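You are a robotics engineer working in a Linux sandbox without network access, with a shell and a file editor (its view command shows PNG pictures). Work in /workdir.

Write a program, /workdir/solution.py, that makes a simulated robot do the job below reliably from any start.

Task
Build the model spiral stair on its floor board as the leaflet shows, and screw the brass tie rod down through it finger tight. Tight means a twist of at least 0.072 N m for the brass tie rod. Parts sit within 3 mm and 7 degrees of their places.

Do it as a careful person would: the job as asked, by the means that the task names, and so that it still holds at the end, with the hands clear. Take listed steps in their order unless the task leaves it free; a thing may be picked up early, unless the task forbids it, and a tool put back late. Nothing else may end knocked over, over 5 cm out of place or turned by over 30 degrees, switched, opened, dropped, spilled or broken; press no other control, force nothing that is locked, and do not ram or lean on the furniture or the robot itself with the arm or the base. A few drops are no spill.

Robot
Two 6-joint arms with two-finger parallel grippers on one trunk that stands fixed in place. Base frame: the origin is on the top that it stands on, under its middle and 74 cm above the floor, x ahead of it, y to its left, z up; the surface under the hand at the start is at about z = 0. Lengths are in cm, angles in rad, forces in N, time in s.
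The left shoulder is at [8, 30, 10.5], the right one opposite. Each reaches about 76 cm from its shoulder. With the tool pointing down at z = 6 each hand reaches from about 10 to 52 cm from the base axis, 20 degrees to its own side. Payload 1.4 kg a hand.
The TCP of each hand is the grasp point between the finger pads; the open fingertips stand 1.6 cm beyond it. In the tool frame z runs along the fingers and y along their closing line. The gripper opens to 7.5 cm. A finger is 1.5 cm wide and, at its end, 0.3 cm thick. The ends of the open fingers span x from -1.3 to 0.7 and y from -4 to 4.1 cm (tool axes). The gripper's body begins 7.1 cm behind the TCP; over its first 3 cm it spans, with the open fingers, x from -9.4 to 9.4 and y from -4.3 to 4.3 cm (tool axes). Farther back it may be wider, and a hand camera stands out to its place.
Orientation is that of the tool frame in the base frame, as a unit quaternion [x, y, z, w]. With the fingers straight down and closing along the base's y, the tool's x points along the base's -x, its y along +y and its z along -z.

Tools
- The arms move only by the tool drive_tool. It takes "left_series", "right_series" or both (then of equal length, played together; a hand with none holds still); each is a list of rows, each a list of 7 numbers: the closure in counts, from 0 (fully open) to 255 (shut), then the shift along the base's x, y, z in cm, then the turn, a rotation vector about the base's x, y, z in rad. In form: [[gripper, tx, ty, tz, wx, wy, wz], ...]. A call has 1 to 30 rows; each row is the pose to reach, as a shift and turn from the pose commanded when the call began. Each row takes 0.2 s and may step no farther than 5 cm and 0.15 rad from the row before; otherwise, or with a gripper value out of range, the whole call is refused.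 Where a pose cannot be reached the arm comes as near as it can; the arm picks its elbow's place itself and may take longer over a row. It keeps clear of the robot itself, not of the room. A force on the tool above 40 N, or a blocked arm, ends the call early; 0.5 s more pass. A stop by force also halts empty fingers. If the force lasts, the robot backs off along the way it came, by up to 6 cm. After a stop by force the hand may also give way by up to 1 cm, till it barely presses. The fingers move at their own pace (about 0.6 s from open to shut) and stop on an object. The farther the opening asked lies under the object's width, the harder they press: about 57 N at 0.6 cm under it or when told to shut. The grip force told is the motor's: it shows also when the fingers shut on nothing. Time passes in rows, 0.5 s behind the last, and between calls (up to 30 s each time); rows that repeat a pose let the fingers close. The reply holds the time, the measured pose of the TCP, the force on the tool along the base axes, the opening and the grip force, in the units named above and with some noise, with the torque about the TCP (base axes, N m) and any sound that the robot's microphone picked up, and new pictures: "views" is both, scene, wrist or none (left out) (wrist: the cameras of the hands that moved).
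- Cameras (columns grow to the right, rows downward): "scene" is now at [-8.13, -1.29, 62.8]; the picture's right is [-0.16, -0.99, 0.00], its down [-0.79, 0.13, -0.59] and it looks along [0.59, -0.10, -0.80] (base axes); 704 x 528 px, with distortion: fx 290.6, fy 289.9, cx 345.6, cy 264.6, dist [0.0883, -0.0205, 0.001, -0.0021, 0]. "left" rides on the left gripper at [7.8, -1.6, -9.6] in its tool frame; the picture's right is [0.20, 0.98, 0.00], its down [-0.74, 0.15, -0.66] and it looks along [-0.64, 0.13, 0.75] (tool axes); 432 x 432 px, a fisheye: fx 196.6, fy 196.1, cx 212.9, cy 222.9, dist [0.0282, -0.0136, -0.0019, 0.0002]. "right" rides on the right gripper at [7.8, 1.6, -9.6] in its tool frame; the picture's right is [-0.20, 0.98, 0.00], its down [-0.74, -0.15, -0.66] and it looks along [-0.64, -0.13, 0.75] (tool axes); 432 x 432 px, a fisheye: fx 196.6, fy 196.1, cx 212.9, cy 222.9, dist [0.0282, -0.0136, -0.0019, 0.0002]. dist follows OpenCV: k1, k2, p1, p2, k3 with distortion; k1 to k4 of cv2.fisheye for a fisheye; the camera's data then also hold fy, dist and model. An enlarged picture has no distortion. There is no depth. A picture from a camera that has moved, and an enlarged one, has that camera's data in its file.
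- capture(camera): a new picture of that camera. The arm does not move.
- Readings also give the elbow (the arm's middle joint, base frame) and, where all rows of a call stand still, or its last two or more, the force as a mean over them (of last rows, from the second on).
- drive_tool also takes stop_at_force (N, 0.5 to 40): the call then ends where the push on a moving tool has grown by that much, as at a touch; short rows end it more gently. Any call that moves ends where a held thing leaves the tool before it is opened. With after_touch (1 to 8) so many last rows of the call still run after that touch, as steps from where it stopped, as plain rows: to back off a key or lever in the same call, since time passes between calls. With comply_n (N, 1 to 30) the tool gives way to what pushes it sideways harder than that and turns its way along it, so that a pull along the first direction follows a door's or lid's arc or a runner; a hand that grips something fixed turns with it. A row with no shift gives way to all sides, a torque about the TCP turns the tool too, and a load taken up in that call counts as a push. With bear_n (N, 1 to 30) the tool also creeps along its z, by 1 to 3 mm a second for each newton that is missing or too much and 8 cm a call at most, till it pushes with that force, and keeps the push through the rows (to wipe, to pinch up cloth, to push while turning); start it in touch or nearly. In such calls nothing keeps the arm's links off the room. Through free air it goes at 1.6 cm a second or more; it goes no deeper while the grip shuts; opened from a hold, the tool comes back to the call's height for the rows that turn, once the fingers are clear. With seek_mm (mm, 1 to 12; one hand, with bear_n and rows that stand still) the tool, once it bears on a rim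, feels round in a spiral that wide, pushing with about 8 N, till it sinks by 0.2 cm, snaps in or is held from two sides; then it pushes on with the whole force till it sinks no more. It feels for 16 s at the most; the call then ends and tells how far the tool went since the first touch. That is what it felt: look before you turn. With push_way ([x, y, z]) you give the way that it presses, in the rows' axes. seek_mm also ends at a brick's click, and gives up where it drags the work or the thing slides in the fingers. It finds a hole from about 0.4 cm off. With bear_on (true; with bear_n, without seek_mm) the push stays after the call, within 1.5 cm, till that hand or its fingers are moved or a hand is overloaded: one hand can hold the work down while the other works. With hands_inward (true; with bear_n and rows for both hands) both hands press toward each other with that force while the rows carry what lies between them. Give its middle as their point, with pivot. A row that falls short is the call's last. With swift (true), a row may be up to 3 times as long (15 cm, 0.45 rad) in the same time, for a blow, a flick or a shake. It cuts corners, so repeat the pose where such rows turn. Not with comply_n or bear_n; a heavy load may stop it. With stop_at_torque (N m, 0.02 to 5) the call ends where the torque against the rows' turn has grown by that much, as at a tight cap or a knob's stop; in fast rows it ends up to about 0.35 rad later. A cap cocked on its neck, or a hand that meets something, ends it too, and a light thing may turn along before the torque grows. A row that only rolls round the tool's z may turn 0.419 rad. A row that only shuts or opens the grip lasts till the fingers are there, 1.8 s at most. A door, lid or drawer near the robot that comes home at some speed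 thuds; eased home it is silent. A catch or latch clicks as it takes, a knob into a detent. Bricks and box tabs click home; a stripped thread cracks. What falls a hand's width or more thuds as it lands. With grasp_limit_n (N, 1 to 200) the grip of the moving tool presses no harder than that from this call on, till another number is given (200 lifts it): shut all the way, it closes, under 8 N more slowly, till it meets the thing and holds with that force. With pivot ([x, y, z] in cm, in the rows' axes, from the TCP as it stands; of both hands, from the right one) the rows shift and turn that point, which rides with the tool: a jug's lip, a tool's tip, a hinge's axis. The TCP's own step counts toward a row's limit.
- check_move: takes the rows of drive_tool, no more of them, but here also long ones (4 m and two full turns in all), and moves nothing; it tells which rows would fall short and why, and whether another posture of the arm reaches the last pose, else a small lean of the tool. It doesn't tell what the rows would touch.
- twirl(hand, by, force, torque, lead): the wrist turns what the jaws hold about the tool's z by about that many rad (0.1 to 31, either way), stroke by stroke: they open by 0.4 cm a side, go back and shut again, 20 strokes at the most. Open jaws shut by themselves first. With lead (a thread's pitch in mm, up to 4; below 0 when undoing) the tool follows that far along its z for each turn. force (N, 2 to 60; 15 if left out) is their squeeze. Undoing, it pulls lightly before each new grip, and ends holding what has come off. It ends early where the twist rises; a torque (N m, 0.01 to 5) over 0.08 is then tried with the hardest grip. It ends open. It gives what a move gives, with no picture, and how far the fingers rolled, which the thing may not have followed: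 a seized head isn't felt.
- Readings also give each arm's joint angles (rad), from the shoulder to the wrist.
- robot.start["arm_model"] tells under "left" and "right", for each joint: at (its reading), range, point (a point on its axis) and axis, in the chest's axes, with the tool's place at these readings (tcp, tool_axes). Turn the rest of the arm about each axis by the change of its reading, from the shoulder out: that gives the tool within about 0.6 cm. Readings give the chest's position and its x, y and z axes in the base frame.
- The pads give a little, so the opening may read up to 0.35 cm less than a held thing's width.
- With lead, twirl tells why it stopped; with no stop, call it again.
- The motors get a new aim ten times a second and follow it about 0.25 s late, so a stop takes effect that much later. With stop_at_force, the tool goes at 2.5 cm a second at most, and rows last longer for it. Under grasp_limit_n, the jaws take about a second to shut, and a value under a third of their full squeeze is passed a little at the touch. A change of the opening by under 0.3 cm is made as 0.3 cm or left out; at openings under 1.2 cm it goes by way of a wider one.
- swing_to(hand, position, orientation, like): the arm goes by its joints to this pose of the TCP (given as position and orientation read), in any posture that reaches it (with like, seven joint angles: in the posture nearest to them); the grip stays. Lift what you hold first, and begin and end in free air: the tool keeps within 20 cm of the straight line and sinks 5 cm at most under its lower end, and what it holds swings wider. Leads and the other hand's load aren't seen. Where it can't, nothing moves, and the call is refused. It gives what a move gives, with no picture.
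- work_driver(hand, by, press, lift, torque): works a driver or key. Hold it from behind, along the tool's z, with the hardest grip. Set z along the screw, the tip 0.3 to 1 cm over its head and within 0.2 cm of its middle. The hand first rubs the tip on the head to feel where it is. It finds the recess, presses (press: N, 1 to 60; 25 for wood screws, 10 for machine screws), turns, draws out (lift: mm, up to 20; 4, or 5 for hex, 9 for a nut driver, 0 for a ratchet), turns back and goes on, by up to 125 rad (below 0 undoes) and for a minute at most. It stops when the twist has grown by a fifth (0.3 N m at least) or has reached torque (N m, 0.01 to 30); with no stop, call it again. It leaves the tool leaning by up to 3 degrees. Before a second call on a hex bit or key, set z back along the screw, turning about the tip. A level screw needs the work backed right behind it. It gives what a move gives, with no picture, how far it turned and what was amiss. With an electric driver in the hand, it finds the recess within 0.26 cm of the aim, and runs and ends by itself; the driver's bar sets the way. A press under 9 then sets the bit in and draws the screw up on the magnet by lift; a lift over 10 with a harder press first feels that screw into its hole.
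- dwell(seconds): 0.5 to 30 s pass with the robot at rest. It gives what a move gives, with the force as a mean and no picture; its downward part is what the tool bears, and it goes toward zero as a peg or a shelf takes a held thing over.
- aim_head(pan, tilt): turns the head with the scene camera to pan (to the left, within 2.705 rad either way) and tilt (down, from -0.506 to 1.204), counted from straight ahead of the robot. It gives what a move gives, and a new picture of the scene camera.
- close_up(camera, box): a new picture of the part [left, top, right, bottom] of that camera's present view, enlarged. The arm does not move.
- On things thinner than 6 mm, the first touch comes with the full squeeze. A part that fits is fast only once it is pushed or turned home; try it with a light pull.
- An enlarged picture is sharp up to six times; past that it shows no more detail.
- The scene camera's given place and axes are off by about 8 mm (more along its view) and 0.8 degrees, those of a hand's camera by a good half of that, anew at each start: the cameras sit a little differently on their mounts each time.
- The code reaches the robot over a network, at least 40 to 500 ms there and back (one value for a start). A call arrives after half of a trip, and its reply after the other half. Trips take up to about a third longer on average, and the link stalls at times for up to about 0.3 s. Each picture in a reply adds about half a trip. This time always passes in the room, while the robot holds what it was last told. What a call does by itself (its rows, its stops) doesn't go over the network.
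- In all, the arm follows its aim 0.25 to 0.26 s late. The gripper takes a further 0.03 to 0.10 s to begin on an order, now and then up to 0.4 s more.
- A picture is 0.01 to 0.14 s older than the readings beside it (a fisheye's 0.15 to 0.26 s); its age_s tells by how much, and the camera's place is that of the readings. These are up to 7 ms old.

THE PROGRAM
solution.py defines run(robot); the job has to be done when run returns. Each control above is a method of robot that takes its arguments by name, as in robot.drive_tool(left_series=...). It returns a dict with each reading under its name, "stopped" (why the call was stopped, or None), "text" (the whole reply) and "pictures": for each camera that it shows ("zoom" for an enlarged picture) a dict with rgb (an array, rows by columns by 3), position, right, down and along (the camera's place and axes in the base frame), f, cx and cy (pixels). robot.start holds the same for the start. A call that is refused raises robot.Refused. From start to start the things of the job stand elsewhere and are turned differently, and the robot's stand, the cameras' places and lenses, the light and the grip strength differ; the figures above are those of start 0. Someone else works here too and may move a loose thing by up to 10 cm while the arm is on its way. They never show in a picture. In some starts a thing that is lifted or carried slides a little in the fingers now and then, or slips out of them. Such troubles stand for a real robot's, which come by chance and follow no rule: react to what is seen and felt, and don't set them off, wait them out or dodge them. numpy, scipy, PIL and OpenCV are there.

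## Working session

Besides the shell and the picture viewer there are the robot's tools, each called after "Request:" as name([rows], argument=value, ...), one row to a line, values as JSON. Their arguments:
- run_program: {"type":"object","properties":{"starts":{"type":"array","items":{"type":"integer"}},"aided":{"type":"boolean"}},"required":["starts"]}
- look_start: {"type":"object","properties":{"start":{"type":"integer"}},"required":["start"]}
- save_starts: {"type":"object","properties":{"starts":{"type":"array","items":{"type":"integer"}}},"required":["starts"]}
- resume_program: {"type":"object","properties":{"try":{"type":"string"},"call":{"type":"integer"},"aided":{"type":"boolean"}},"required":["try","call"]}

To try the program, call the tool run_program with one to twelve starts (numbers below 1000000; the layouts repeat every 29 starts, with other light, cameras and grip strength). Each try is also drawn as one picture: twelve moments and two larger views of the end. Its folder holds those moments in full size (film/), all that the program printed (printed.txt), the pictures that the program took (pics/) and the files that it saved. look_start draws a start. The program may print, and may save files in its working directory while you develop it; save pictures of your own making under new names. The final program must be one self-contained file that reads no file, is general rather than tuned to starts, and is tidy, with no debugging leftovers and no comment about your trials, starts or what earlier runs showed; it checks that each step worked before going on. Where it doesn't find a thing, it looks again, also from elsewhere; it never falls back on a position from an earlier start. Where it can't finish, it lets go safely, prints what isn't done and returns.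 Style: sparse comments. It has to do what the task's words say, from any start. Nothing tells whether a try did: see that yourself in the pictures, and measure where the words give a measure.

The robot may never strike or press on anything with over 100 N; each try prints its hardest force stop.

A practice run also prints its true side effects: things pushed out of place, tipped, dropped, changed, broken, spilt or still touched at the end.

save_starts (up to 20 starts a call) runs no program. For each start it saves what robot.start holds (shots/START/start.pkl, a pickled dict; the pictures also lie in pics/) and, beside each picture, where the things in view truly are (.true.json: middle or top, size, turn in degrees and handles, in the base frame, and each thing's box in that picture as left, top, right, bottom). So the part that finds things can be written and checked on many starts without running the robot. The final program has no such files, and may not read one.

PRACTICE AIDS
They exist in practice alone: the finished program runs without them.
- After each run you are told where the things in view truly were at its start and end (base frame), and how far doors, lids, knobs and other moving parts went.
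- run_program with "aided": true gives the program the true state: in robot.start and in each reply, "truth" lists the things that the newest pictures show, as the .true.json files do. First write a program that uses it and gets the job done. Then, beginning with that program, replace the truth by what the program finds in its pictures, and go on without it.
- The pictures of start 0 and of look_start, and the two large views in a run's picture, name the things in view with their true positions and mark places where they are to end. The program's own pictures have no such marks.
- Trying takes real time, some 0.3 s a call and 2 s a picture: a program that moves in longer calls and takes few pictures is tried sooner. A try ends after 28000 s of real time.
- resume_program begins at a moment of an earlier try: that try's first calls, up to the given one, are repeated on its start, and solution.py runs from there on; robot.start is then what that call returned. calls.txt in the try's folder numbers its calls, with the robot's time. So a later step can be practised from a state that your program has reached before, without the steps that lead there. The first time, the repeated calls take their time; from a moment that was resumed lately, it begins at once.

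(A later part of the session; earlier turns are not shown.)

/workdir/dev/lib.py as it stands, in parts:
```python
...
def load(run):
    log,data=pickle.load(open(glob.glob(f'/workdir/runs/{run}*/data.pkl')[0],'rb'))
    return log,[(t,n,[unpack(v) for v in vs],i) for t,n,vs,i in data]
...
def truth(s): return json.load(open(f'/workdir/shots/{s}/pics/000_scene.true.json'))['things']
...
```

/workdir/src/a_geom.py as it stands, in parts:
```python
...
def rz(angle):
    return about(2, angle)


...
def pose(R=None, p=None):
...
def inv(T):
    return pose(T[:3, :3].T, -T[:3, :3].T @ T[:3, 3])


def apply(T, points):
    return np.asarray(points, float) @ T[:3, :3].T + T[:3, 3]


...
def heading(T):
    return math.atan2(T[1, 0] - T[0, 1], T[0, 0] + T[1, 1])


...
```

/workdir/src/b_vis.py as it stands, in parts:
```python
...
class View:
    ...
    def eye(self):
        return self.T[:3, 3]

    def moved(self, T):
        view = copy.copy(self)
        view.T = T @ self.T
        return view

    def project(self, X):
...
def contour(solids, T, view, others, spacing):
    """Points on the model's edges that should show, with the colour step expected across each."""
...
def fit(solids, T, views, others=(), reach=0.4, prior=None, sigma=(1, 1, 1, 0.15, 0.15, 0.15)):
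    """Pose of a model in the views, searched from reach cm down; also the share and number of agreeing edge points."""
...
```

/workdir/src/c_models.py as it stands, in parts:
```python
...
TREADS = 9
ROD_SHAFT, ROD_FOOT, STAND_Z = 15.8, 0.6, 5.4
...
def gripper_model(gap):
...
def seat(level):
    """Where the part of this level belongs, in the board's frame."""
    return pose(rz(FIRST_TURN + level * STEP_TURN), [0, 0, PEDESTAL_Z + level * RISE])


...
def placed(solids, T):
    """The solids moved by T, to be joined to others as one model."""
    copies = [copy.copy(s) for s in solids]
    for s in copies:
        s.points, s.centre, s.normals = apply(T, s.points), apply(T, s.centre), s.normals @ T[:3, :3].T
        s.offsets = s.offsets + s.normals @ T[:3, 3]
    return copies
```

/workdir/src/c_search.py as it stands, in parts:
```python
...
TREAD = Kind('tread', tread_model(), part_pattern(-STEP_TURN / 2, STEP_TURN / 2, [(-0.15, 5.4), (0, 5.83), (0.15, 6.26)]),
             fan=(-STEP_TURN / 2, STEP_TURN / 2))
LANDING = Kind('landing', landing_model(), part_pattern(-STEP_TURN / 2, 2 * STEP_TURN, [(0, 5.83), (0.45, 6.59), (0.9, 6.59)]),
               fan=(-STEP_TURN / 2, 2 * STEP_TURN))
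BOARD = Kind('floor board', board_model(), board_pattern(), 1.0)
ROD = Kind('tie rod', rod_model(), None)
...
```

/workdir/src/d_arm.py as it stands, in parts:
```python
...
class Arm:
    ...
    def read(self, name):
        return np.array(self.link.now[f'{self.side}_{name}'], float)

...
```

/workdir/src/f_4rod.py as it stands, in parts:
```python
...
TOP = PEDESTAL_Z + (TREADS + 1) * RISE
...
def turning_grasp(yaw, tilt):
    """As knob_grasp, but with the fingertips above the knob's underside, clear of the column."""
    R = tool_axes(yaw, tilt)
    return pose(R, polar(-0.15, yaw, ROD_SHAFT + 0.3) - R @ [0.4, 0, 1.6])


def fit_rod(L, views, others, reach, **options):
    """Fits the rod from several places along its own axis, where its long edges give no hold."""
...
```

```bash
cd /workdir; grep -v -E "settle|pulse|detect|sight knob" runs/017_start0/log.txt | cut -c1-220 | head -70
```

```text
[3 1390s] STROKE 0 gap 0.303 shift [-0.69  0.65  0.28] [([32.5, -8.0, 11.6], 103.0)] [([32.5, -8.0, 3.2], -90.0)]
[5 1398s]    end 0 lag [  7.9  21.5 -18.1  18.8  12.5  16.3] F [-2.7 -4.1  0.1] M [-0.01  0.    0.1 ] gap 1.48 10.6 yaw 0.476 [([32.5, -8.0, 11.6], 14.0)] [([32.5, -8.0, 3.2], -90.0)]
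[9 1412s]    end 1 lag [  5.9  23.2 -24.8  21.   10.8  10.4] F [-2.3 -3.8  0.1] M [0.08 0.1  0.07] gap 1.46 14.9 yaw 0.259 [([32.5, -8.0, 11.6], -75.0)] [([32.5, -8.0, 3.2], -90.0)]
[13 1423s]    end 2 lag [  6.3  23.5 -29.1  26.7   8.8  11.4] F [-2.4 -3.2  0.9] M [0.02 0.04 0.07] gap 1.48 11.7 yaw 0.248 [([32.5, -8.0, 11.6], -165.0)] [([32.5, -8.0, 3.2], -90.0)]
[17 1428s] STROKE 3 gap 0.191 shift [-0.03  0.03 -0.8 ] [([32.5, -8.0, 11.6], -165.0)] [([32.5, -8.0, 3.2], -90.0)]
[19 1436s]    end 3 lag [  6.3  18.8 -18.8  18.1   9.   15.2] F [-1.8 -4.4  0.2] M [-0.01  0.    0.06] gap 1.46 14.8 yaw 0.448 [([32.5, -8.0, 11.5], 105.0)] [([32.5, -8.0, 3.2], -90.0)]
[23 1448s]    end 4 lag [  4.7  23.8 -29.1  25.4   7.   12.8] F [-1.4 -5.1 -0.4] M [0.02 0.05 0.09] gap 1.48 12.1 yaw 0.381 [([32.5, -8.0, 11.5], 15.0)] [([32.5, -8.0, 3.2], -90.0)]
[27 1461s]    end 5 lag [  7.9  23.7 -29.3  28.2  11.8  16.3] F [-3.  -4.6 -1.9] M [ 0.09 -0.09  0.08] gap 1.46 15.0 yaw 0.463 [([32.5, -8.0, 11.5], -74.0)] [([32.5, -8.0, 3.2], -90.0)]
[31 1466s] STROKE 6 gap 0.134 shift [ 0.28 -0.15 -0.06] [([32.5, -8.0, 11.5], -75.0)] [([32.5, -8.0, 3.2], -90.0)]
[33 1476s]    end 6 lag [  8.2  25.8 -26.9  23.6  16.9  17.1] F [-2.6 -3.5  0.3] M [-0.02  0.01  0.07] gap 1.48 11.1 yaw 0.585 [([32.5, -8.0, 11.5], -164.0)] [([32.5, -8.0, 3.2], -90.0)]
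[37 1488s]    end 7 lag [  5.9  25.5 -29.8  24.8  12.4  11.2] F [-2.6 -5.  -0.6] M [ 0.13 -0.08  0.09] gap 1.46 14.2 yaw 0.324 [([32.5, -8.0, 11.5], 106.0)] [([32.5, -8.0, 3.2], -90.0)]
[41 1500s]    end 8 lag [  7.4  19.7 -19.4  19.5  11.2  17.1] F [-1.5 -4.1  0.9] M [-0.03  0.04  0.09] gap 1.48 11.2 yaw 0.522 [([32.5, -8.0, 11.4], 16.0)] [([32.5, -8.0, 3.2], -90.0)]
[45 1504s] STROKE 9 gap 0.245 shift [-0.33  0.65  0.98] [([32.5, -8.0, 11.4], 16.0)] [([32.5, -8.0, 3.2], -90.0)]
[47 1515s]    end 9 lag [  5.6  23.1 -23.1  18.8  12.    6.8] F [-2.5 -4.6  0.2] M [ 0.05 -0.08  0.06] gap 1.48 11.5 yaw 0.112 [([32.5, -8.0, 11.4], -74.0)] [([32.5, -8.0, 3.2], -90.0)]
[51 1527s]    end 10 lag [  7.7  25.  -29.3  27.6  13.5  12.5] F [-1.8 -4.9  0.5] M [-0.04  0.01  0.07] gap 1.48 10.5 yaw 0.311 [([32.5, -8.0, 11.4], -163.0)] [([32.5, -8.0, 3.2], -90.0)]
[56 1539s]    end 11 lag [  7.6  22.4 -24.7  25.7  11.5  13.9] F [-2.1 -4.5 -0.9] M [-0.04  0.    0.1 ] gap 1.46 15.3 yaw 0.352 [([32.5, -8.0, 11.4], 107.0)] [([32.5, -8.0, 3.2], -90.0)]
[60 1544s] STROKE 12 gap 0.203 shift [ 0.21 -0.    0.27] [([32.5, -8.0, 11.4], 106.0)] [([32.5, -8.0, 3.2], -90.0)]
[62 1553s]    end 12 lag [  4.4  24.8 -27.   23.4  11.8  14.2] F [-2.  -4.4 -0.1] M [0.   0.01 0.1 ] gap 1.48 11.8 yaw 0.555 [([32.5, -8.0, 11.4], 17.0)] [([32.5, -8.0, 3.2], -90.0)]
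[66 1566s]    end 13 lag [  7.5  28.4 -34.1  31.1  13.9  12.7] F [-1.9 -4.6 -3.8] M [-0.04  0.01  0.08] gap 1.48 11.6 yaw 0.342 [([32.5, -8.0, 11.4], -73.0)] [([32.5, -8.0, 3.2], -90.0)]
[71 1578s]    end 14 lag [  7.2  24.  -24.3  20.7  18.3  16.7] F [-1.9 -4.7 -0.3] M [-0.04  0.    0.08] gap 1.46 14.2 yaw 0.646 [([32.5, -8.0, 11.3], -163.0)] [([32.5, -8.0, 3.2], -90.0)]
[75 1582s] STROKE 15 gap 0.131 shift [ 0.17 -0.37 -0.05] [([32.5, -8.0, 11.3], -163.0)] [([32.5, -8.0, 3.2], -90.0)]
[77 1591s]    end 15 lag [  8.9  23.  -23.6  20.8  18.3  17. ] F [-2.5 -4.2  0.4] M [0.01 0.02 0.11] gap 1.5 7.1 yaw 0.562 [([32.5, -8.0, 11.3], 108.0)] [([32.5, -8.0, 3.2], -90.0)]
[81 1604s] STOPPED stopped in row 13 (right hand): the torque grew by the amount asked; the commanded pose is now the measured one
[81 1604s]    stopped 16 lag [0. 0. 0. 0. 0. 0.] F [ 1.   0.5 -0.2] M [ 0.15  0.01 -0.08] gap 1.48 14.7 yaw 22.842 [([32.5, -8.0, 11.3], 43.0)] [([32.5, -8.0, 3.2], -90.0)]
[81 1604s] t: 1603.9
left_position: [22.85, 53.74, 24.59]
left_orientation: [-0.449, 0.866, 0.103, 0.194]
left_contact_force: [-0.1, -0.4, 0.9]
left_wrist_torque: [-0.03, -0.03, -0.02]
left_finger_gap: 3.29
left_gripper_force: 0.0
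left_joint angles: [-0.951, -0.066, 0.0, 1.412, 1.354, 1.578, 0.003]
left_elbow: [6.1, 30.21, 36.79]
right_position: [32.74, -8.27, 20.08]
right_orientation: [-0.211, 0.95, 0.025, 0.228]
right_contact_force: [1.0, 0.5, -0.2]
right_wrist_torque: [0.15, 0.01, -0.08]
right_finger_gap: 1.48
right_gripper_force: 14.7
right_joint angles: [0.735, 0.077, 0.0, 1.459, 1.176, 1.749, 0.258]
right_elbow: [9.0, -27.31, 36.8]
right joints allow a turn about the tool's z of: [1.92, -2.443]
chest position: [-0.01, -0.01, 10.49]
chest axes: [[1.0, 0.0, 0.0], [0.0, 1.0, 0.0], [0.0, 0.0, 1.0]]
head pan, tilt: [0.0, 1.002]
stopped in row 13 (right hand): the torque grew by the amount asked; the commanded pose is now the measured one
[82 1605s]    held lag [ 0.7  0.   0.   0.9  6.8 19.5] F [0.5 0.9 0.2] M [ 0.08  0.04 -0.1 ] gap 1.48 14.9 yaw 23.966 [([32.5, -8.0, 11.3], 44.0)] [([32.5, -8.0, 3.2], -90.0)]
[83 1607s]    open lag [-0.6 -0.4  0.1 -0.3  5.7 21. ] F [ 0.2  0.2 -0.1] M [-0.04 -0.04 -0.04] gap 2.58 0.0 yaw 25.21 [([32.5, -8.0, 11.3], 44.0)] [([32.5, -8.0, 3.2], -90.0)]
[89 1616s] probe [[  9.96  16.16   3.99  21.57  28.36  50.8 ]
 [-10.91  -2.65 -36.76  -8.44   4.34  22.21]] mean [ -0.48   6.76 -16.38   6.56  16.35  36.5 ]
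[90 1617s] t: 1617.2
left_position: [22.84, 53.74, 24.59]
left_orientation: [-0.449, 0.866, 0.103, 0.194]
left_contact_force: [-1.0, 0.1, -0.6]
left_wrist_torque: [0.01, -0.02, -0.01]
left_finger_gap: 3.29
left_gripper_force: 0.0
left_joint angles: [-0.951, -0.066, 0.0, 1.412, 1.354, 1.578, 0.003]
left_elbow: [6.1, 30.21, 36.79]
right_position: [32.61, -8.36, 24.61]
right_orientation: [-0.252, 0.939, 0.038, 0.232]
right_contact_force: [0.5, 1.0, 0.6]
right_wrist_torque: [-0.02, 0.03, 0.03]
right_finger_gap: 2.58
right_gripper_force: 0.1
right_joint angles: [0.728, 0.117, 0.0, 1.227, 1.342, 1.707, 0.171]
right_elbow: [9.78, -26.6, 36.69]
chest position: [-0.01, -0.01, 10.49]
chest axes: [[1.0, 0.0, 0.0], [0.0, 1.0, 0.0], [0.0, 0.0, 1.0]]
head pan, tilt: [0.0, 1.002]
```

```bash
cd /workdir; grep -v -E "settle|pulse|detect" runs/017_start0/log.txt | sed -n '/swung/,$p' | sed -E 's/F \[[^]]*\] //; s/\[\(\[3/[3/g; s/lag \[ *([^ ]+) +([^ ]+) +([^ ]+) +([^ ]+) +/lag45 [/' | grep -v " pic " | cut -c1-170
```

```text
[90 1617s]    swung lag45 [-0.9 -3.5] M [-0.02  0.03  0.03] gap 2.58 0.1 yaw 28.892 [32.5, -8.0, 11.3], 44.0)] [32.5, -8.0, 3.2], -90.0)]
[93 1622s] probe [[ 11.47  16.28  10.86  15.97  12.63  12.54]
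 [ -5.89 -17.25 -15.09 -21.92 -11.42 -10.93]] mean [ 2.79 -0.49 -2.12 -2.98  0.61  0.81]
[97 1628s] sight knob [-0.04  0.09 18.04] gap -0.052 in hand [-0.45  0.05  1.22] 0.584 0.605 innov [-3.07 -1.09 -0.98 -0.32 -1.47  0.25]
[99 1634s]    undo lag45 [-13.4 -30.8] M [-0.02  0.07 -0.21] gap 1.88 22.0 yaw 35.331 [32.5, -8.0, 11.3], 44.0)] [32.5, -8.0, 3.2], -90.0)]
[100 1635s]    undo lag45 [-8.2 -27. ] M [ 0.05  0.   -0.17] gap 1.88 21.9 yaw 41.379 [32.5, -8.0, 11.3], 44.0)] [32.5, -8.0, 3.2], -90.0)]
[101 1637s]    undo lag45 [-9.1 -21.7] M [ 0.01 -0.05 -0.17] gap 1.88 21.5 yaw 47.579 [32.5, -8.0, 11.3], 44.0)] [32.5, -8.0, 3.2], -90.0)]
[102 1638s]    undo lag45 [-15.4 -25.2] M [ 0.04 -0.04 -0.15] gap 1.88 20.5 yaw 53.253 [32.5, -8.0, 11.3], 44.0)] [32.5, -8.0, 3.2], -90.0)]
[103 1640s]    undo lag45 [-14.  -30.3] M [ 0.   -0.07 -0.2 ] gap 1.86 20.7 yaw 58.864 [32.5, -8.0, 11.3], 44.0)] [32.5, -8.0, 3.2], -90.0)]
[104 1642s]    undo lag45 [-10.4 -28.2] M [ 0.   -0.05 -0.14] gap 1.86 20.6 yaw 64.847 [32.5, -8.0, 11.3], 44.0)] [32.5, -8.0, 3.2], -90.0)]
[105 1643s]    undo lag45 [-7.1 -14.9] M [-0.03 -0.07 -0.14] gap 1.86 21.1 yaw 71.471 [32.5, -8.0, 11.3], 44.0)] [32.5, -8.0, 3.2], -90.0)]
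[106 1644s]    undo lag45 [-13.8 -23.7] M [ 0.01 -0.03 -0.21] gap 1.86 20.5 yaw 76.943 [32.5, -8.0, 11.3], 44.0)] [32.5, -8.0, 3.2], -90.0)]
[107 1646s]    undo lag45 [-15.3 -26.6] M [-0.03 -0.06 -0.24] gap 1.86 20.9 yaw 82.723 [32.5, -8.0, 11.3], 46.0)] [32.5, -8.0, 3.2], -90.0)]
[108 1648s]    undo lag45 [-19.4 -26.1] M [-0.08 -0.08 -0.19] gap 1.88 21.2 yaw 88.797 [32.5, -8.0, 11.3], 46.0)] [32.5, -8.0, 3.2], -90.0)]
[113 1652s] sight knob [ 0.01 -0.02 18.21] gap 0.072 in hand [0.08 0.02 1.29] 0.638 0.713 innov [ 0.54 -0.23  0.14 -0.15  0.01  0.83]
[115 1657s]    F8 lag45 [11.9  20. ] M [0.01 0.08 0.15] gap 1.5 6.5 yaw 86.23 [32.5, -8.0, 11.3], 45.0)] [32.5, -8.0, 3.2], -90.0)]
[116 1659s]    F8 lag45 [21.4  23.8] M [0.01 0.   0.15] gap 1.52 6.9 yaw 81.244 [32.5, -8.0, 11.3], 45.0)] [32.5, -8.0, 3.2], -90.0)]
[117 1660s]    F8 lag45 [13.2  18.6] M [ 0.01 -0.02  0.13] gap 1.52 7.3 yaw 75.975 [32.5, -8.0, 11.3], 45.0)] [32.5, -8.0, 3.2], -90.0)]
[118 1662s]    F8 lag45 [15.2  21.5] M [-0.01  0.08  0.09] gap 1.52 7.7 yaw 71.034 [32.5, -8.0, 11.3], 44.0)] [32.5, -8.0, 3.2], -90.0)]
[119 1663s]    F8 lag45 [16.6  16. ] M [-0.03  0.09  0.11] gap 1.5 6.4 yaw 65.635 [32.5, -8.0, 11.3], 44.0)] [32.5, -8.0, 3.2], -90.0)]
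[120 1665s]    F8 lag45 [12.7  15.1] M [-0.03  0.05  0.09] gap 1.5 5.8 yaw 60.542 [32.5, -8.0, 11.3], 44.0)] [32.5, -8.0, 3.2], -90.0)]
[122 1667s]    F8 lag45 [15.5  19.9] M [-0.01  0.06  0.12] gap 1.5 6.4 yaw 55.747 [32.5, -8.0, 11.3], 44.0)] [32.5, -8.0, 3.2], -90.0)]
[123 1669s]    F8 lag45 [18.9  19.6] M [0.   0.01 0.12] gap 1.5 6.5 yaw 50.677 [32.5, -8.0, 11.3], 44.0)] [32.5, -8.0, 3.2], -90.0)]
[124 1670s]    F8 lag45 [26.3  24.7] M [-0.07  0.04  0.12] gap 1.52 7.0 yaw 45.883 [32.5, -8.0, 11.3], 43.0)] [32.5, -8.0, 3.2], -90.0)]
[125 1672s]    F8 lag45 [27.3  22.5] M [-0.05  0.07  0.11] gap 1.52 7.1 yaw 40.71 [32.5, -8.0, 11.3], 43.0)] [32.5, -8.0, 3.2], -90.0)]
[126 1673s]    F8 lag45 [19.7  15.9] M [ 0.09 -0.04  0.14] gap 1.5 6.6 yaw 35.314 [32.5, -8.0, 11.3], 43.0)] [32.5, -8.0, 3.2], -90.0)]
[127 1675s]    F8 lag45 [18.9  16.6] M [ 0.03 -0.04  0.1 ] gap 1.5 6.7 yaw 30.343 [32.5, -8.0, 11.3], 43.0)] [32.5, -8.0, 3.2], -90.0)]
[129 1677s]    F8 lag45 [16.3  16.4] M [ 0.09 -0.02  0.12] gap 1.5 6.3 yaw 25.339 [32.5, -8.0, 11.3], 42.0)] [32.5, -8.0, 3.2], -90.0)]
[130 1678s]    F8 lag45 [12.6  16.9] M [ 0.05 -0.02  0.12] gap 1.5 6.4 yaw 20.386 [32.5, -8.0, 11.3], 41.0)] [32.5, -8.0, 3.2], -90.0)]
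[131 1680s]    F8 lag45 [13.6  18.3] M [ 0.08 -0.06  0.14] gap 1.52 7.2 yaw 15.456 [32.5, -8.0, 11.3], 41.0)] [32.5, -8.0, 3.2], -90.0)]
[132 1682s]    F8 lag45 [17.9  21.2] M [ 0.09 -0.04  0.16] gap 1.52 7.5 yaw 10.599 [32.5, -8.0, 11.3], 41.0)] [32.5, -8.0, 3.2], -90.0)]
[133 1683s]    F8 lag45 [14.7  20.5] M [0.07 0.02 0.12] gap 1.5 6.8 yaw 5.624 [32.5, -8.0, 11.3], 41.0)] [32.5, -8.0, 3.2], -90.0)]
[134 1685s]    F8 lag45 [17.8  20.1] M [ 0.07 -0.02  0.07] gap 1.5 6.7 yaw 0.58 [32.5, -8.0, 11.3], 41.0)] [32.5, -8.0, 3.2], -90.0)]
[140 1692s] sight knob [ 0.01 -0.03 18.15] gap 0.048 in hand [ 0.12 -0.07  1.41] 0.652 0.705 innov [ 0.07 -0.11 -0.28  0.13 -0.05  1.37]
[143 1698s]    F15 lag45 [15.7  21.5] M [-0.02  0.06  0.13] gap 1.46 12.6 yaw 86.448 [32.5, -8.0, 11.3], 41.0)] [32.5, -8.0, 3.2], -90.0)]
[144 1700s]    F15 lag45 [16.9  23. ] M [0.   0.07 0.21] gap 1.48 12.1 yaw 81.43 [32.5, -8.0, 11.3], 40.0)] [32.5, -8.0, 3.2], -90.0)]
[145 1701s]    F15 lag45 [14.8  24.1] M [-0.02  0.05  0.19] gap 1.48 12.3 yaw 76.405 [32.5, -8.0, 11.3], 40.0)] [32.5, -8.0, 3.2], -90.0)]
[146 1703s]    F15 lag45 [18.6  24.6] M [-0.02  0.07  0.18] gap 1.5 12.8 yaw 71.275 [32.5, -8.0, 11.3], 39.0)] [32.5, -8.0, 3.2], -90.0)]
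[147 1704s]    F15 lag45 [13.   13.7] M [0.02 0.08 0.1 ] gap 1.48 13.4 yaw 65.62 [32.5, -8.0, 11.3], 39.0)] [32.5, -8.0, 3.2], -90.0)]
[148 1706s]    F15 lag45 [23.1  20.6] M [-0.03  0.07  0.13] gap 1.48 12.1 yaw 60.915 [32.5, -8.0, 11.3], 39.0)] [32.5, -8.0, 3.2], -90.0)]
[150 1708s]    F15 lag45 [20.4  21.6] M [0.   0.05 0.13] gap 1.46 11.9 yaw 55.906 [32.5, -8.0, 11.3], 39.0)] [32.5, -8.0, 3.2], -90.0)]
[151 1710s]    F15 lag45 [16.5  22.2] M [-0.04  0.1   0.17] gap 1.48 12.3 yaw 50.864 [32.5, -8.0, 11.3], 39.0)] [32.5, -8.0, 3.2], -90.0)]
[152 1711s]    F15 lag45 [17.3  21.9] M [0.01 0.15 0.17] gap 1.48 12.0 yaw 45.772 [32.5, -8.0, 11.3], 38.0)] [32.5, -8.0, 3.2], -90.0)]
[153 1713s]    F15 lag45 [17.7 23.9] M [-0.02  0.06  0.13] gap 1.5 12.7 yaw 40.848 [32.5, -8.0, 11.3], 37.0)] [32.5, -8.0, 3.2], -90.0)]
[154 1714s]    F15 lag45 [19.2  24.9] M [ 0.01 -0.02  0.12] gap 1.5 13.2 yaw 35.851 [32.5, -8.0, 11.3], 33.0)] [32.5, -8.0, 3.2], -90.0)]
[155 1716s]    F15 lag45 [16.6  22.1] M [ 0.01 -0.02  0.14] gap 1.5 12.8 yaw 30.654 [32.5, -8.0, 11.3], 27.0)] [32.5, -8.0, 3.2], -90.0)]
[157 1718s]    F15 lag45 [18.1  23.5] M [ 0.02 -0.02  0.14] gap 1.5 14.0 yaw 25.706 [32.5, -8.0, 11.3], 24.0)] [32.5, -8.0, 3.2], -90.0)]
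[158 1720s]    F15 lag45 [17.7  23.9] M [0.08 0.05 0.11] gap 1.5 12.7 yaw 20.693 [32.5, -8.0, 11.3], 23.0)] [32.5, -8.0, 3.2], -90.0)]
[159 1721s]    F15 lag45 [15.7  18.3] M [0.05 0.01 0.14] gap 1.48 12.5 yaw 15.285 [32.5, -8.0, 11.3], 23.0)] [32.5, -8.0, 3.2], -90.0)]
[160 1723s]    F15 lag45 [17.3  21.4] M [ 0.07 -0.01  0.17] gap 1.46 11.7 yaw 10.446 [32.5, -8.0, 11.3], 23.0)] [32.5, -8.0, 3.2], -90.0)]
[161 1724s]    F15 lag45 [9.4  21.6] M [0.07 0.04 0.18] gap 1.48 12.1 yaw 5.607 [32.5, -8.0, 11.3], 23.0)] [32.5, -8.0, 3.2], -90.0)]
[162 1726s]    F15 lag45 [11.   21.7] M [0.11 0.06 0.21] gap 1.48 12.5 yaw 0.656 [32.5, -8.0, 11.3], 23.0)] [32.5, -8.0, 3.2], -90.0)]
[170 1736s] sight knob [ 0.01 -0.03 18.17] gap 0.055 in hand [-0.03 -0.14  1.22] 0.635 0.664 innov [-0.31  0.41 -0.03  0.13 -0.    1.58]
[172 1741s]    F30 lag45 [14.1  17. ] M [0.04 0.   0.06] gap 1.86 27.1 yaw 86.139 [32.5, -8.0, 11.3], 22.0)] [32.5, -8.0, 3.2], -90.0)]
[173 1743s]    F30 lag45 [15.7  17. ] M [-0.01  0.    0.11] gap 1.86 27.3 yaw 80.978 [32.5, -8.0, 11.3], 23.0)] [32.5, -8.0, 3.2], -90.0)]
[174 1744s]    F30 lag45 [15.3  23.8] M [-0.02  0.02  0.21] gap 1.86 27.0 yaw 76.351 [32.5, -8.0, 11.3], 23.0)] [32.5, -8.0, 3.2], -90.0)]
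[175 1746s]    F30 lag45 [17.7  27.3] M [-0.03  0.05  0.17] gap 1.84 27.0 yaw 71.444 [32.5, -8.0, 11.3], 23.0)] [32.5, -8.0, 3.2], -90.0)]
[176 1747s]    F30 lag45 [11.2  12.8] M [-0.03  0.11  0.12] gap 1.86 26.8 yaw 65.604 [32.5, -8.0, 11.3], 22.0)] [32.5, -8.0, 3.2], -90.0)]
[177 1749s]    F30 lag45 [16.4  19.1] M [-0.04  0.05  0.15] gap 1.84 26.2 yaw 60.913 [32.5, -8.0, 11.3], 22.0)] [32.5, -8.0, 3.2], -90.0)]
[179 1751s]    F30 lag45 [22.   29. ] M [-0.03  0.04  0.23] gap 1.84 26.7 yaw 56.395 [32.5, -8.0, 11.3], 22.0)] [32.5, -8.0, 3.2], -90.0)]
[180 1753s]    F30 lag45 [17.1  29.8] M [0.   0.1  0.22] gap 1.86 27.3 yaw 51.362 [32.5, -8.0, 11.3], 21.0)] [32.5, -8.0, 3.2], -90.0)]
[181 1755s]    F30 lag45 [13.7   6.3] M [0.02 0.07 0.08] gap 1.79 26.3 yaw 44.93 [32.5, -8.0, 11.3], 22.0)] [32.5, -8.0, 3.2], -90.0)]
[182 1757s]    F30 lag45 [9.6 10.4] M [0.04 0.02 0.1 ] gap 1.75 27.4 yaw 40.14 [32.5, -8.0, 11.3], 22.0)] [32.5, -8.0, 3.2], -90.0)]
[183 1759s]    F30 lag45 [14.   14.4] M [ 0.06 -0.07  0.07] gap 1.43 28.1 yaw 35.175 [32.5, -8.0, 11.3], 22.0)] [32.5, -8.0, 3.2], -90.0)]
[184 1760s]    F30 lag45 [14.4  20.5] M [ 0.   -0.08  0.1 ] gap 1.43 28.2 yaw 30.405 [32.5, -8.0, 11.3], 17.0)] [32.5, -8.0, 3.2], -90.0)]
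[186 1763s]    F30 lag45 [6.5  23. ] M [ 0.03 -0.03  0.08] gap 1.43 28.3 yaw 25.418 [32.5, -8.0, 11.3], 12.0)] [32.5, -8.0, 3.2], -90.0)]
[187 1764s]    F30 lag45 [8.   28.3] M [-0.03 -0.1   0.14] gap 1.43 27.5 yaw 20.621 [32.5, -8.0, 11.3], 8.0)] [32.5, -8.0, 3.2], -90.0)]
[188 1766s]    F30 lag45 [5.9  21.4] M [-0.02 -0.05  0.07] gap 1.43 28.1 yaw 15.147 [32.5, -8.0, 11.3], 3.0)] [32.4, -8.0, 3.2], -90.0)]
[189 1767s]    F30 lag45 [-1.6  18.3] M [ 0.09 -0.02  0.13] gap 1.43 28.0 yaw 9.943 [32.5, -8.0, 11.3], -2.0)] [32.4, -8.0, 3.2], -90.0)]
[190 1769s]    F30 lag45 [-4.8  23.3] M [ 0.02 -0.02  0.14] gap 1.43 28.5 yaw 5.214 [32.4, -8.0, 11.3], -6.0)] [32.4, -8.0, 3.2], -90.0)]
[191 1770s]    F30 lag45 [-4.8  18.4] M [ 0.02 -0.05  0.11] gap 1.43 27.4 yaw -0.078 [32.4, -8.0, 11.3], -10.0)] [32.4, -8.0, 3.2], -90.0)]
[199 1781s] sight knob [ 0.01 -0.02 18.18] gap 0.057 in hand [0.05 0.06 1.37] 0.602 0.68 innov [ 0.75 -0.55 -0.07 -0.02 -0.01  1.84]
[201 1786s]    F57 lag45 [14.3  44.2] M [-0.11  0.28  0.46] gap 1.43 57.1 yaw 87.642 [32.5, -8.0, 11.3], -11.0)] [32.4, -8.0, 3.2], -90.0)]
[202 1788s]    F57 lag45 [15.7  29.2] M [-0.04  0.13  0.26] gap 1.43 57.0 yaw 81.724 [32.5, -8.0, 11.3], -15.0)] [32.4, -8.0, 3.2], -90.0)]
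[203 1789s]    F57 lag45 [15.1  21.2] M [ 0.   -0.05  0.14] gap 1.44 56.9 yaw 76.188 [32.4, -8.0, 11.3], -20.0)] [32.4, -8.0, 3.2], -90.0)]
[204 1791s]    F57 lag45 [15.2  18.3] M [-0.07  0.1   0.17] gap 1.44 57.7 yaw 70.951 [32.4, -8.0, 11.3], -25.0)] [32.4, -8.0, 3.2], -90.0)]
[205 1792s]    F57 lag45 [14.2  22.9] M [0.1  0.07 0.15] gap 1.44 57.4 yaw 66.122 [32.4, -8.0, 11.3], -30.0)] [32.4, -8.0, 3.2], -90.0)]
[206 1794s]    F57 lag45 [18.3  24.5] M [0.06 0.   0.17] gap 1.44 57.0 yaw 61.144 [32.4, -8.0, 11.3], -35.0)] [32.4, -8.0, 3.2], -90.0)]
[208 1796s]    F57 lag45 [20.4  26.6] M [0.02 0.04 0.14] gap 1.44 57.3 yaw 56.162 [32.4, -8.0, 11.3], -40.0)] [32.4, -8.0, 3.2], -90.0)]
[209 1798s]    F57 lag45 [15.5  20.2] M [0.07 0.04 0.2 ] gap 1.44 57.1 yaw 50.745 [32.4, -8.0, 11.3], -45.0)] [32.4, -8.0, 3.2], -90.0)]
[210 1799s]    F57 lag45 [19.7  23.6] M [-0.06  0.14  0.22] gap 1.44 57.3 yaw 45.878 [32.4, -8.0, 11.3], -50.0)] [32.4, -8.0, 3.2], -90.0)]
[211 1801s]    F57 lag45 [18.7  22.1] M [0.1  0.14 0.22] gap 1.44 57.0 yaw 40.788 [32.4, -8.0, 11.3], -55.0)] [32.4, -8.0, 3.2], -90.0)]
[212 1802s]    F57 lag45 [20.6  26.4] M [0.05 0.13 0.2 ] gap 1.44 57.1 yaw 35.991 [32.5, -8.0, 11.3], -59.0)] [32.4, -8.0, 3.2], -90.0)]
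[213 1804s]    F57 lag45 [17.9  24.5] M [0.14 0.17 0.21] gap 1.44 57.5 yaw 30.85 [32.4, -8.0, 11.3], -65.0)] [32.4, -8.0, 3.2], -90.0)]
[215 1806s]    F57 lag45 [19.3  26.5] M [0.06 0.11 0.18] gap 1.44 56.7 yaw 25.952 [32.4, -8.0, 11.3], -69.0)] [32.4, -8.0, 3.2], -90.0)]
[216 1808s]    F57 lag45 [18.3  26. ] M [ 0.21 -0.09  0.17] gap 1.44 57.9 yaw 20.922 [32.4, -8.0, 11.3], -74.0)] [32.4, -8.0, 3.2], -90.0)]
[217 1809s]    F57 lag45 [16.9  25.1] M [0.05 0.13 0.22] gap 1.44 57.2 yaw 15.884 [32.4, -8.0, 11.3], -79.0)] [32.4, -8.0, 3.2], -90.0)]
[218 1811s]    F57 lag45 [22.7  28.1] M [0.17 0.11 0.2 ] gap 1.44 57.1 yaw 11.032 [32.4, -8.0, 11.3], -83.0)] [32.4, -8.0, 3.2], -90.0)]
[219 1812s]    F57 lag45 [21.3  26.9] M [0.12 0.2  0.2 ] gap 1.44 56.6 yaw 6.006 [32.4, -8.0, 11.3], -88.0)] [32.4, -8.0, 3.2], -90.0)]
[220 1814s]    F57 lag45 [19.1  22.5] M [0.15 0.18 0.17] gap 1.44 57.3 yaw 0.818 [32.4, -8.0, 11.3], -93.0)] [32.4, -8.0, 3.2], -90.0)]
```

```bash
cd /workdir; grep -c TEXT runs/017_start0/log.txt; ls runs/017_start0/pics | tail -5; cat > /tmp/w/t8.py <<'EOF'
exec(open('/workdir/dev/lib.py').read())
log,data=load('017')
print({k for n,a,r in log for k in r})
import collections
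print(collections.Counter(l.split(':')[0][:60] for n,a,r in log for l in r.get('text','').split('\n')).most_common()[-12:])
print([t for t in truth(0) if 'rod' in t['name']])
# gap estimators
log2,data2=load('016')
stack=[seat(k) for k in range(9)] + [seat(9) @ pose(rz(0.06))]
stair=BOARD.solids + [s for k, T in enumerate(stack) for s in placed((TREAD if k < TREADS else LANDING).solids, T)]
n=len(LANDING.solids); rest=stair[:-n]+stair[2-n:]
for tag,k,views,i in data2+data:
    if tag!='knob': continue
    B,L=i['B'],i['L']; rod=inv(B)@L
    local=[v.moved(inv(B)) for v in views]; hand=(gripper_model(round(i['gap'],1)),inv(B))
    top,s1,_=fit(LANDING.solids[:2],stack[-1],local[1:],[hand,(ROD.solids,rod),(rest,np.eye(4))],0.15,sigma=[0.05,0.05]+[1e-5]*4)
    z=rod[2,3]
    R=pose(None,[top[0,3],top[1,3],z])
    R,s2=fit_rod(R,local[1:],[hand,(stair,np.eye(4))],0.2,sigma=[1e-4,1e-4,1]+[1e-5]*3)
    print(k,'old',round(z+ROD_SHAFT-TOP,2),'top',top[:2,3],round(s1,2),'new',round(R[2,3]+ROD_SHAFT-TOP,3),round(s2,2),'yaw',round(np.degrees(heading(inv(B)@inv(turning_grasp(0,.45))))))
EOF
python3 /tmp/w/t8.py
```

```text
0
979_zoom.png
990_right.json
990_right.png
991_zoom.json
991_zoom.png
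{'right_joint angles', 'stopped', '4.12 times; it has an f, cx and cy of its own', 't', 'right_elbow', '4.17 times; it has an f, cx and cy of its own', 'chest position', 'right_gripper_force', '4.47 times; it has an f, cx and cy of its own', 'right_position', 'right_finger_gap', 'text', '4.21 times; it has an f, cx and cy of its own', 'left_elbow', 'left_joint angles', 'right_mean force', 'taken', '4.20 times; it has an f, cx and cy of its own', '4.16 times; it has an f, cx and cy of its own', '4.29 times; it has an f, cx and cy of its own', 'left_finger_gap', '4.15 times; it has an f, cx and cy of its own', 'stopped in row 13 (right hand)', 'right_wrist_torque', 'left_position', 'left_orientation', 'left_gripper_force', 'chest axes', "right joints allow a turn about the tool's z of", '4.19 times; it has an f, cx and cy of its own', 'right_orientation', 'head pan, tilt', 'left_wrist_torque', 'left_contact_force', 'right_contact_force', 'left_mean force'}
[('right_mean force', 106), ('taken', 25), ('4.21 times; it has an f, cx and cy of its own', 3), ('4.15 times; it has an f, cx and cy of its own', 2), ('4.20 times; it has an f, cx and cy of its own', 1), ('4.12 times; it has an f, cx and cy of its own', 1), ('4.19 times; it has an f, cx and cy of its own', 1), ('4.17 times; it has an f, cx and cy of its own', 1), ('stopped in row 13 (right hand)', 1), ('4.47 times; it has an f, cx and cy of its own', 1), ('4.29 times; it has an f, cx and cy of its own', 1), ('4.16 times; it has an f, cx and cy of its own', 1)]
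[{'name': 'brass tie rod', 'centre': [25.4, 19.1, 9.6], 'size': [1.6, 1.6, 18.0], 'yaw': 90.0, 'tilt': 1, 'foot_top_z': [0.6, 18.6], 'box': [191, 275, 223, 313]}]
3 old 0.41 top [0.01 0.  ] 0.78 new 0.44 0.38 yaw 44
6 old 0.45 top [0.02 0.01] 0.77 new 0.466 0.38 yaw 46
9 old 0.42 top [ 0. -0.] 0.79 new 0.472 0.41 yaw 89
12 old 0.45 top [0.01 0.  ] 0.76 new 0.433 0.46 yaw 69
15 old 0.52 top [0.02 0.01] 0.54 new 0.533 0.35 yaw 46
18 old 0.62 top [-0.    0.03] 0.47 new 0.537 0.24 yaw 23
21 old 0.59 top [0.03 0.01] 0.59 new 0.541 0.42 yaw 1
24 old 0.42 top [0. 0.] 0.77 new 0.477 0.58 yaw 90
32 old 0.53 top [0.02 0.  ] 0.53 new 0.54 0.43 yaw 1
35 old 0.42 top [ 0. -0.] 0.8 new 0.481 0.44 yaw 90
45 old 0.52 top [ 0.03 -0.  ] 0.56 new 0.532 0.36 yaw 0
48 old 0.54 top [0.03 0.  ] 0.61 new 0.533 0.29 yaw 0
51 old 0.41 top [ 0. -0.] 0.79 new 0.458 0.47 yaw 90
59 old 0.49 top [0.03 0.  ] 0.56 new 0.511 0.34 yaw 0
62 old 0.53 top [ 0.02 -0.  ] 0.5 new 0.511 0.3 yaw 0
65 old 0.4 top [0.01 0.01] 0.77 new 0.454 0.49 yaw 90
73 old 0.48 top [0.03 0.  ] 0.63 new 0.49 0.36 yaw 0
76 old 0.5 top [ 0.01 -0.  ] 0.54 new 0.495 0.35 yaw 0
79 old 0.36 top [ 0.   -0.01] 0.77 new 0.358 0.51 yaw 90
88 old 0.49 top [ 0.02 -0.01] 0.59 new 0.467 0.37 yaw 0
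91 old 0.51 top [0.03 0.  ] 0.61 new 0.47 0.29 yaw 0
94 old 0.36 top [0. 0.] 0.85 new 0.417 0.57 yaw 90
102 old 0.44 top [ 0.03 -0.  ] 0.56 new 0.445 0.35 yaw 0
105 old 0.45 top [ 0.02 -0.  ] 0.56 new 0.448 0.31 yaw 0
108 old 0.33 top [0.   0.01] 0.85 new 0.394 0.52 yaw 90
117 old 0.42 top [ 0.03 -0.  ] 0.59 new 0.438 0.36 yaw 0
120 old 0.43 top [ 0.03 -0.01] 0.59 new 0.431 0.31 yaw 0
123 old 0.32 top [0.01 0.  ] 0.85 new 0.3 0.52 yaw 90
133 old 0.4 top [0.03 0.01] 0.65 new 0.417 0.27 yaw 0
136 old 0.41 top [ 0.02 -0.  ] 0.55 new 0.423 0.34 yaw 0
139 old 0.3 top [ 0. -0.] 0.83 new 0.289 0.52 yaw 90
149 old 0.4 top [ 0.02 -0.  ] 0.55 new 0.403 0.36 yaw 0
152 old 0.4 top [ 0.02 -0.  ] 0.52 new 0.4 0.45 yaw 0
3 old 0.29 top [ 0.   -0.01] 0.83 new 0.344 0.52 yaw 89
17 old 0.17 top [0.01 0.  ] 0.85 new 0.218 0.55 yaw 89
31 old 0.12 top [0. 0.] 0.86 new 0.17 0.56 yaw 89
45 old 0.26 top [0.01 0.02] 0.59 new 0.245 0.39 yaw 89
60 old 0.2 top [0.01 0.02] 0.58 new 0.189 0.45 yaw 89
75 old 0.13 top [0.01 0.02] 0.65 new 0.131 0.5 yaw 89
85 old -0.04 top [-0.02  0.09] 0.79 new -0.062 0.46 yaw 27
97 old -0.05 top [ 0. -0.] 0.08 new -0.153 0.33 yaw 35
113 old 0.12 top [0.01 0.02] 0.66 new 0.099 0.65 yaw 91
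140 old 0.06 top [0.   0.02] 0.83 new 0.039 0.52 yaw 91
170 old 0.08 top [0.01 0.03] 0.83 new 0.061 0.55 yaw 92
199 old 0.09 top [0.01 0.04] 0.88 new 0.068 0.51 yaw 92
```

```bash
cd /workdir; cat > /tmp/w/t9.py <<'EOF'
exec(open('/workdir/dev/lib.py').read())
log,data=load('017'); log2,data2=load('016')
ims=[]
for tag,k,views,i in [d for d in data2 if d[1] in (35,21,12)]+[d for d in data if d[1] in (140,)]:
    v=views[1]; L=i['L']
    uv=v.project(apply(L,[0,0,ROD_SHAFT+0.6])); x,y=uv.round().astype(int)
    im=np.clip(v.rgb[y-120:y+110,x-100:x+100,::-1]*1.5,0,255).astype(np.uint8)
    im=cv2.resize(im,None,fx=3,fy=3,interpolation=cv2.INTER_CUBIC)
    c=contour(ROD.solids,L,v,[],6)
    for u in v.project(apply(L,c['local'])): cv2.circle(im,tuple(((u-[x-100,y-120]+0.5)*3).round().astype(int)),1,(0,255,0),-1)
    ims.append(im)
cv2.imwrite('m.jpg',np.vstack([np.hstack(ims[:2]),np.hstack(ims[2:])]))
EOF
python3 /tmp/w/t9.py
```

```text
(no output)
```

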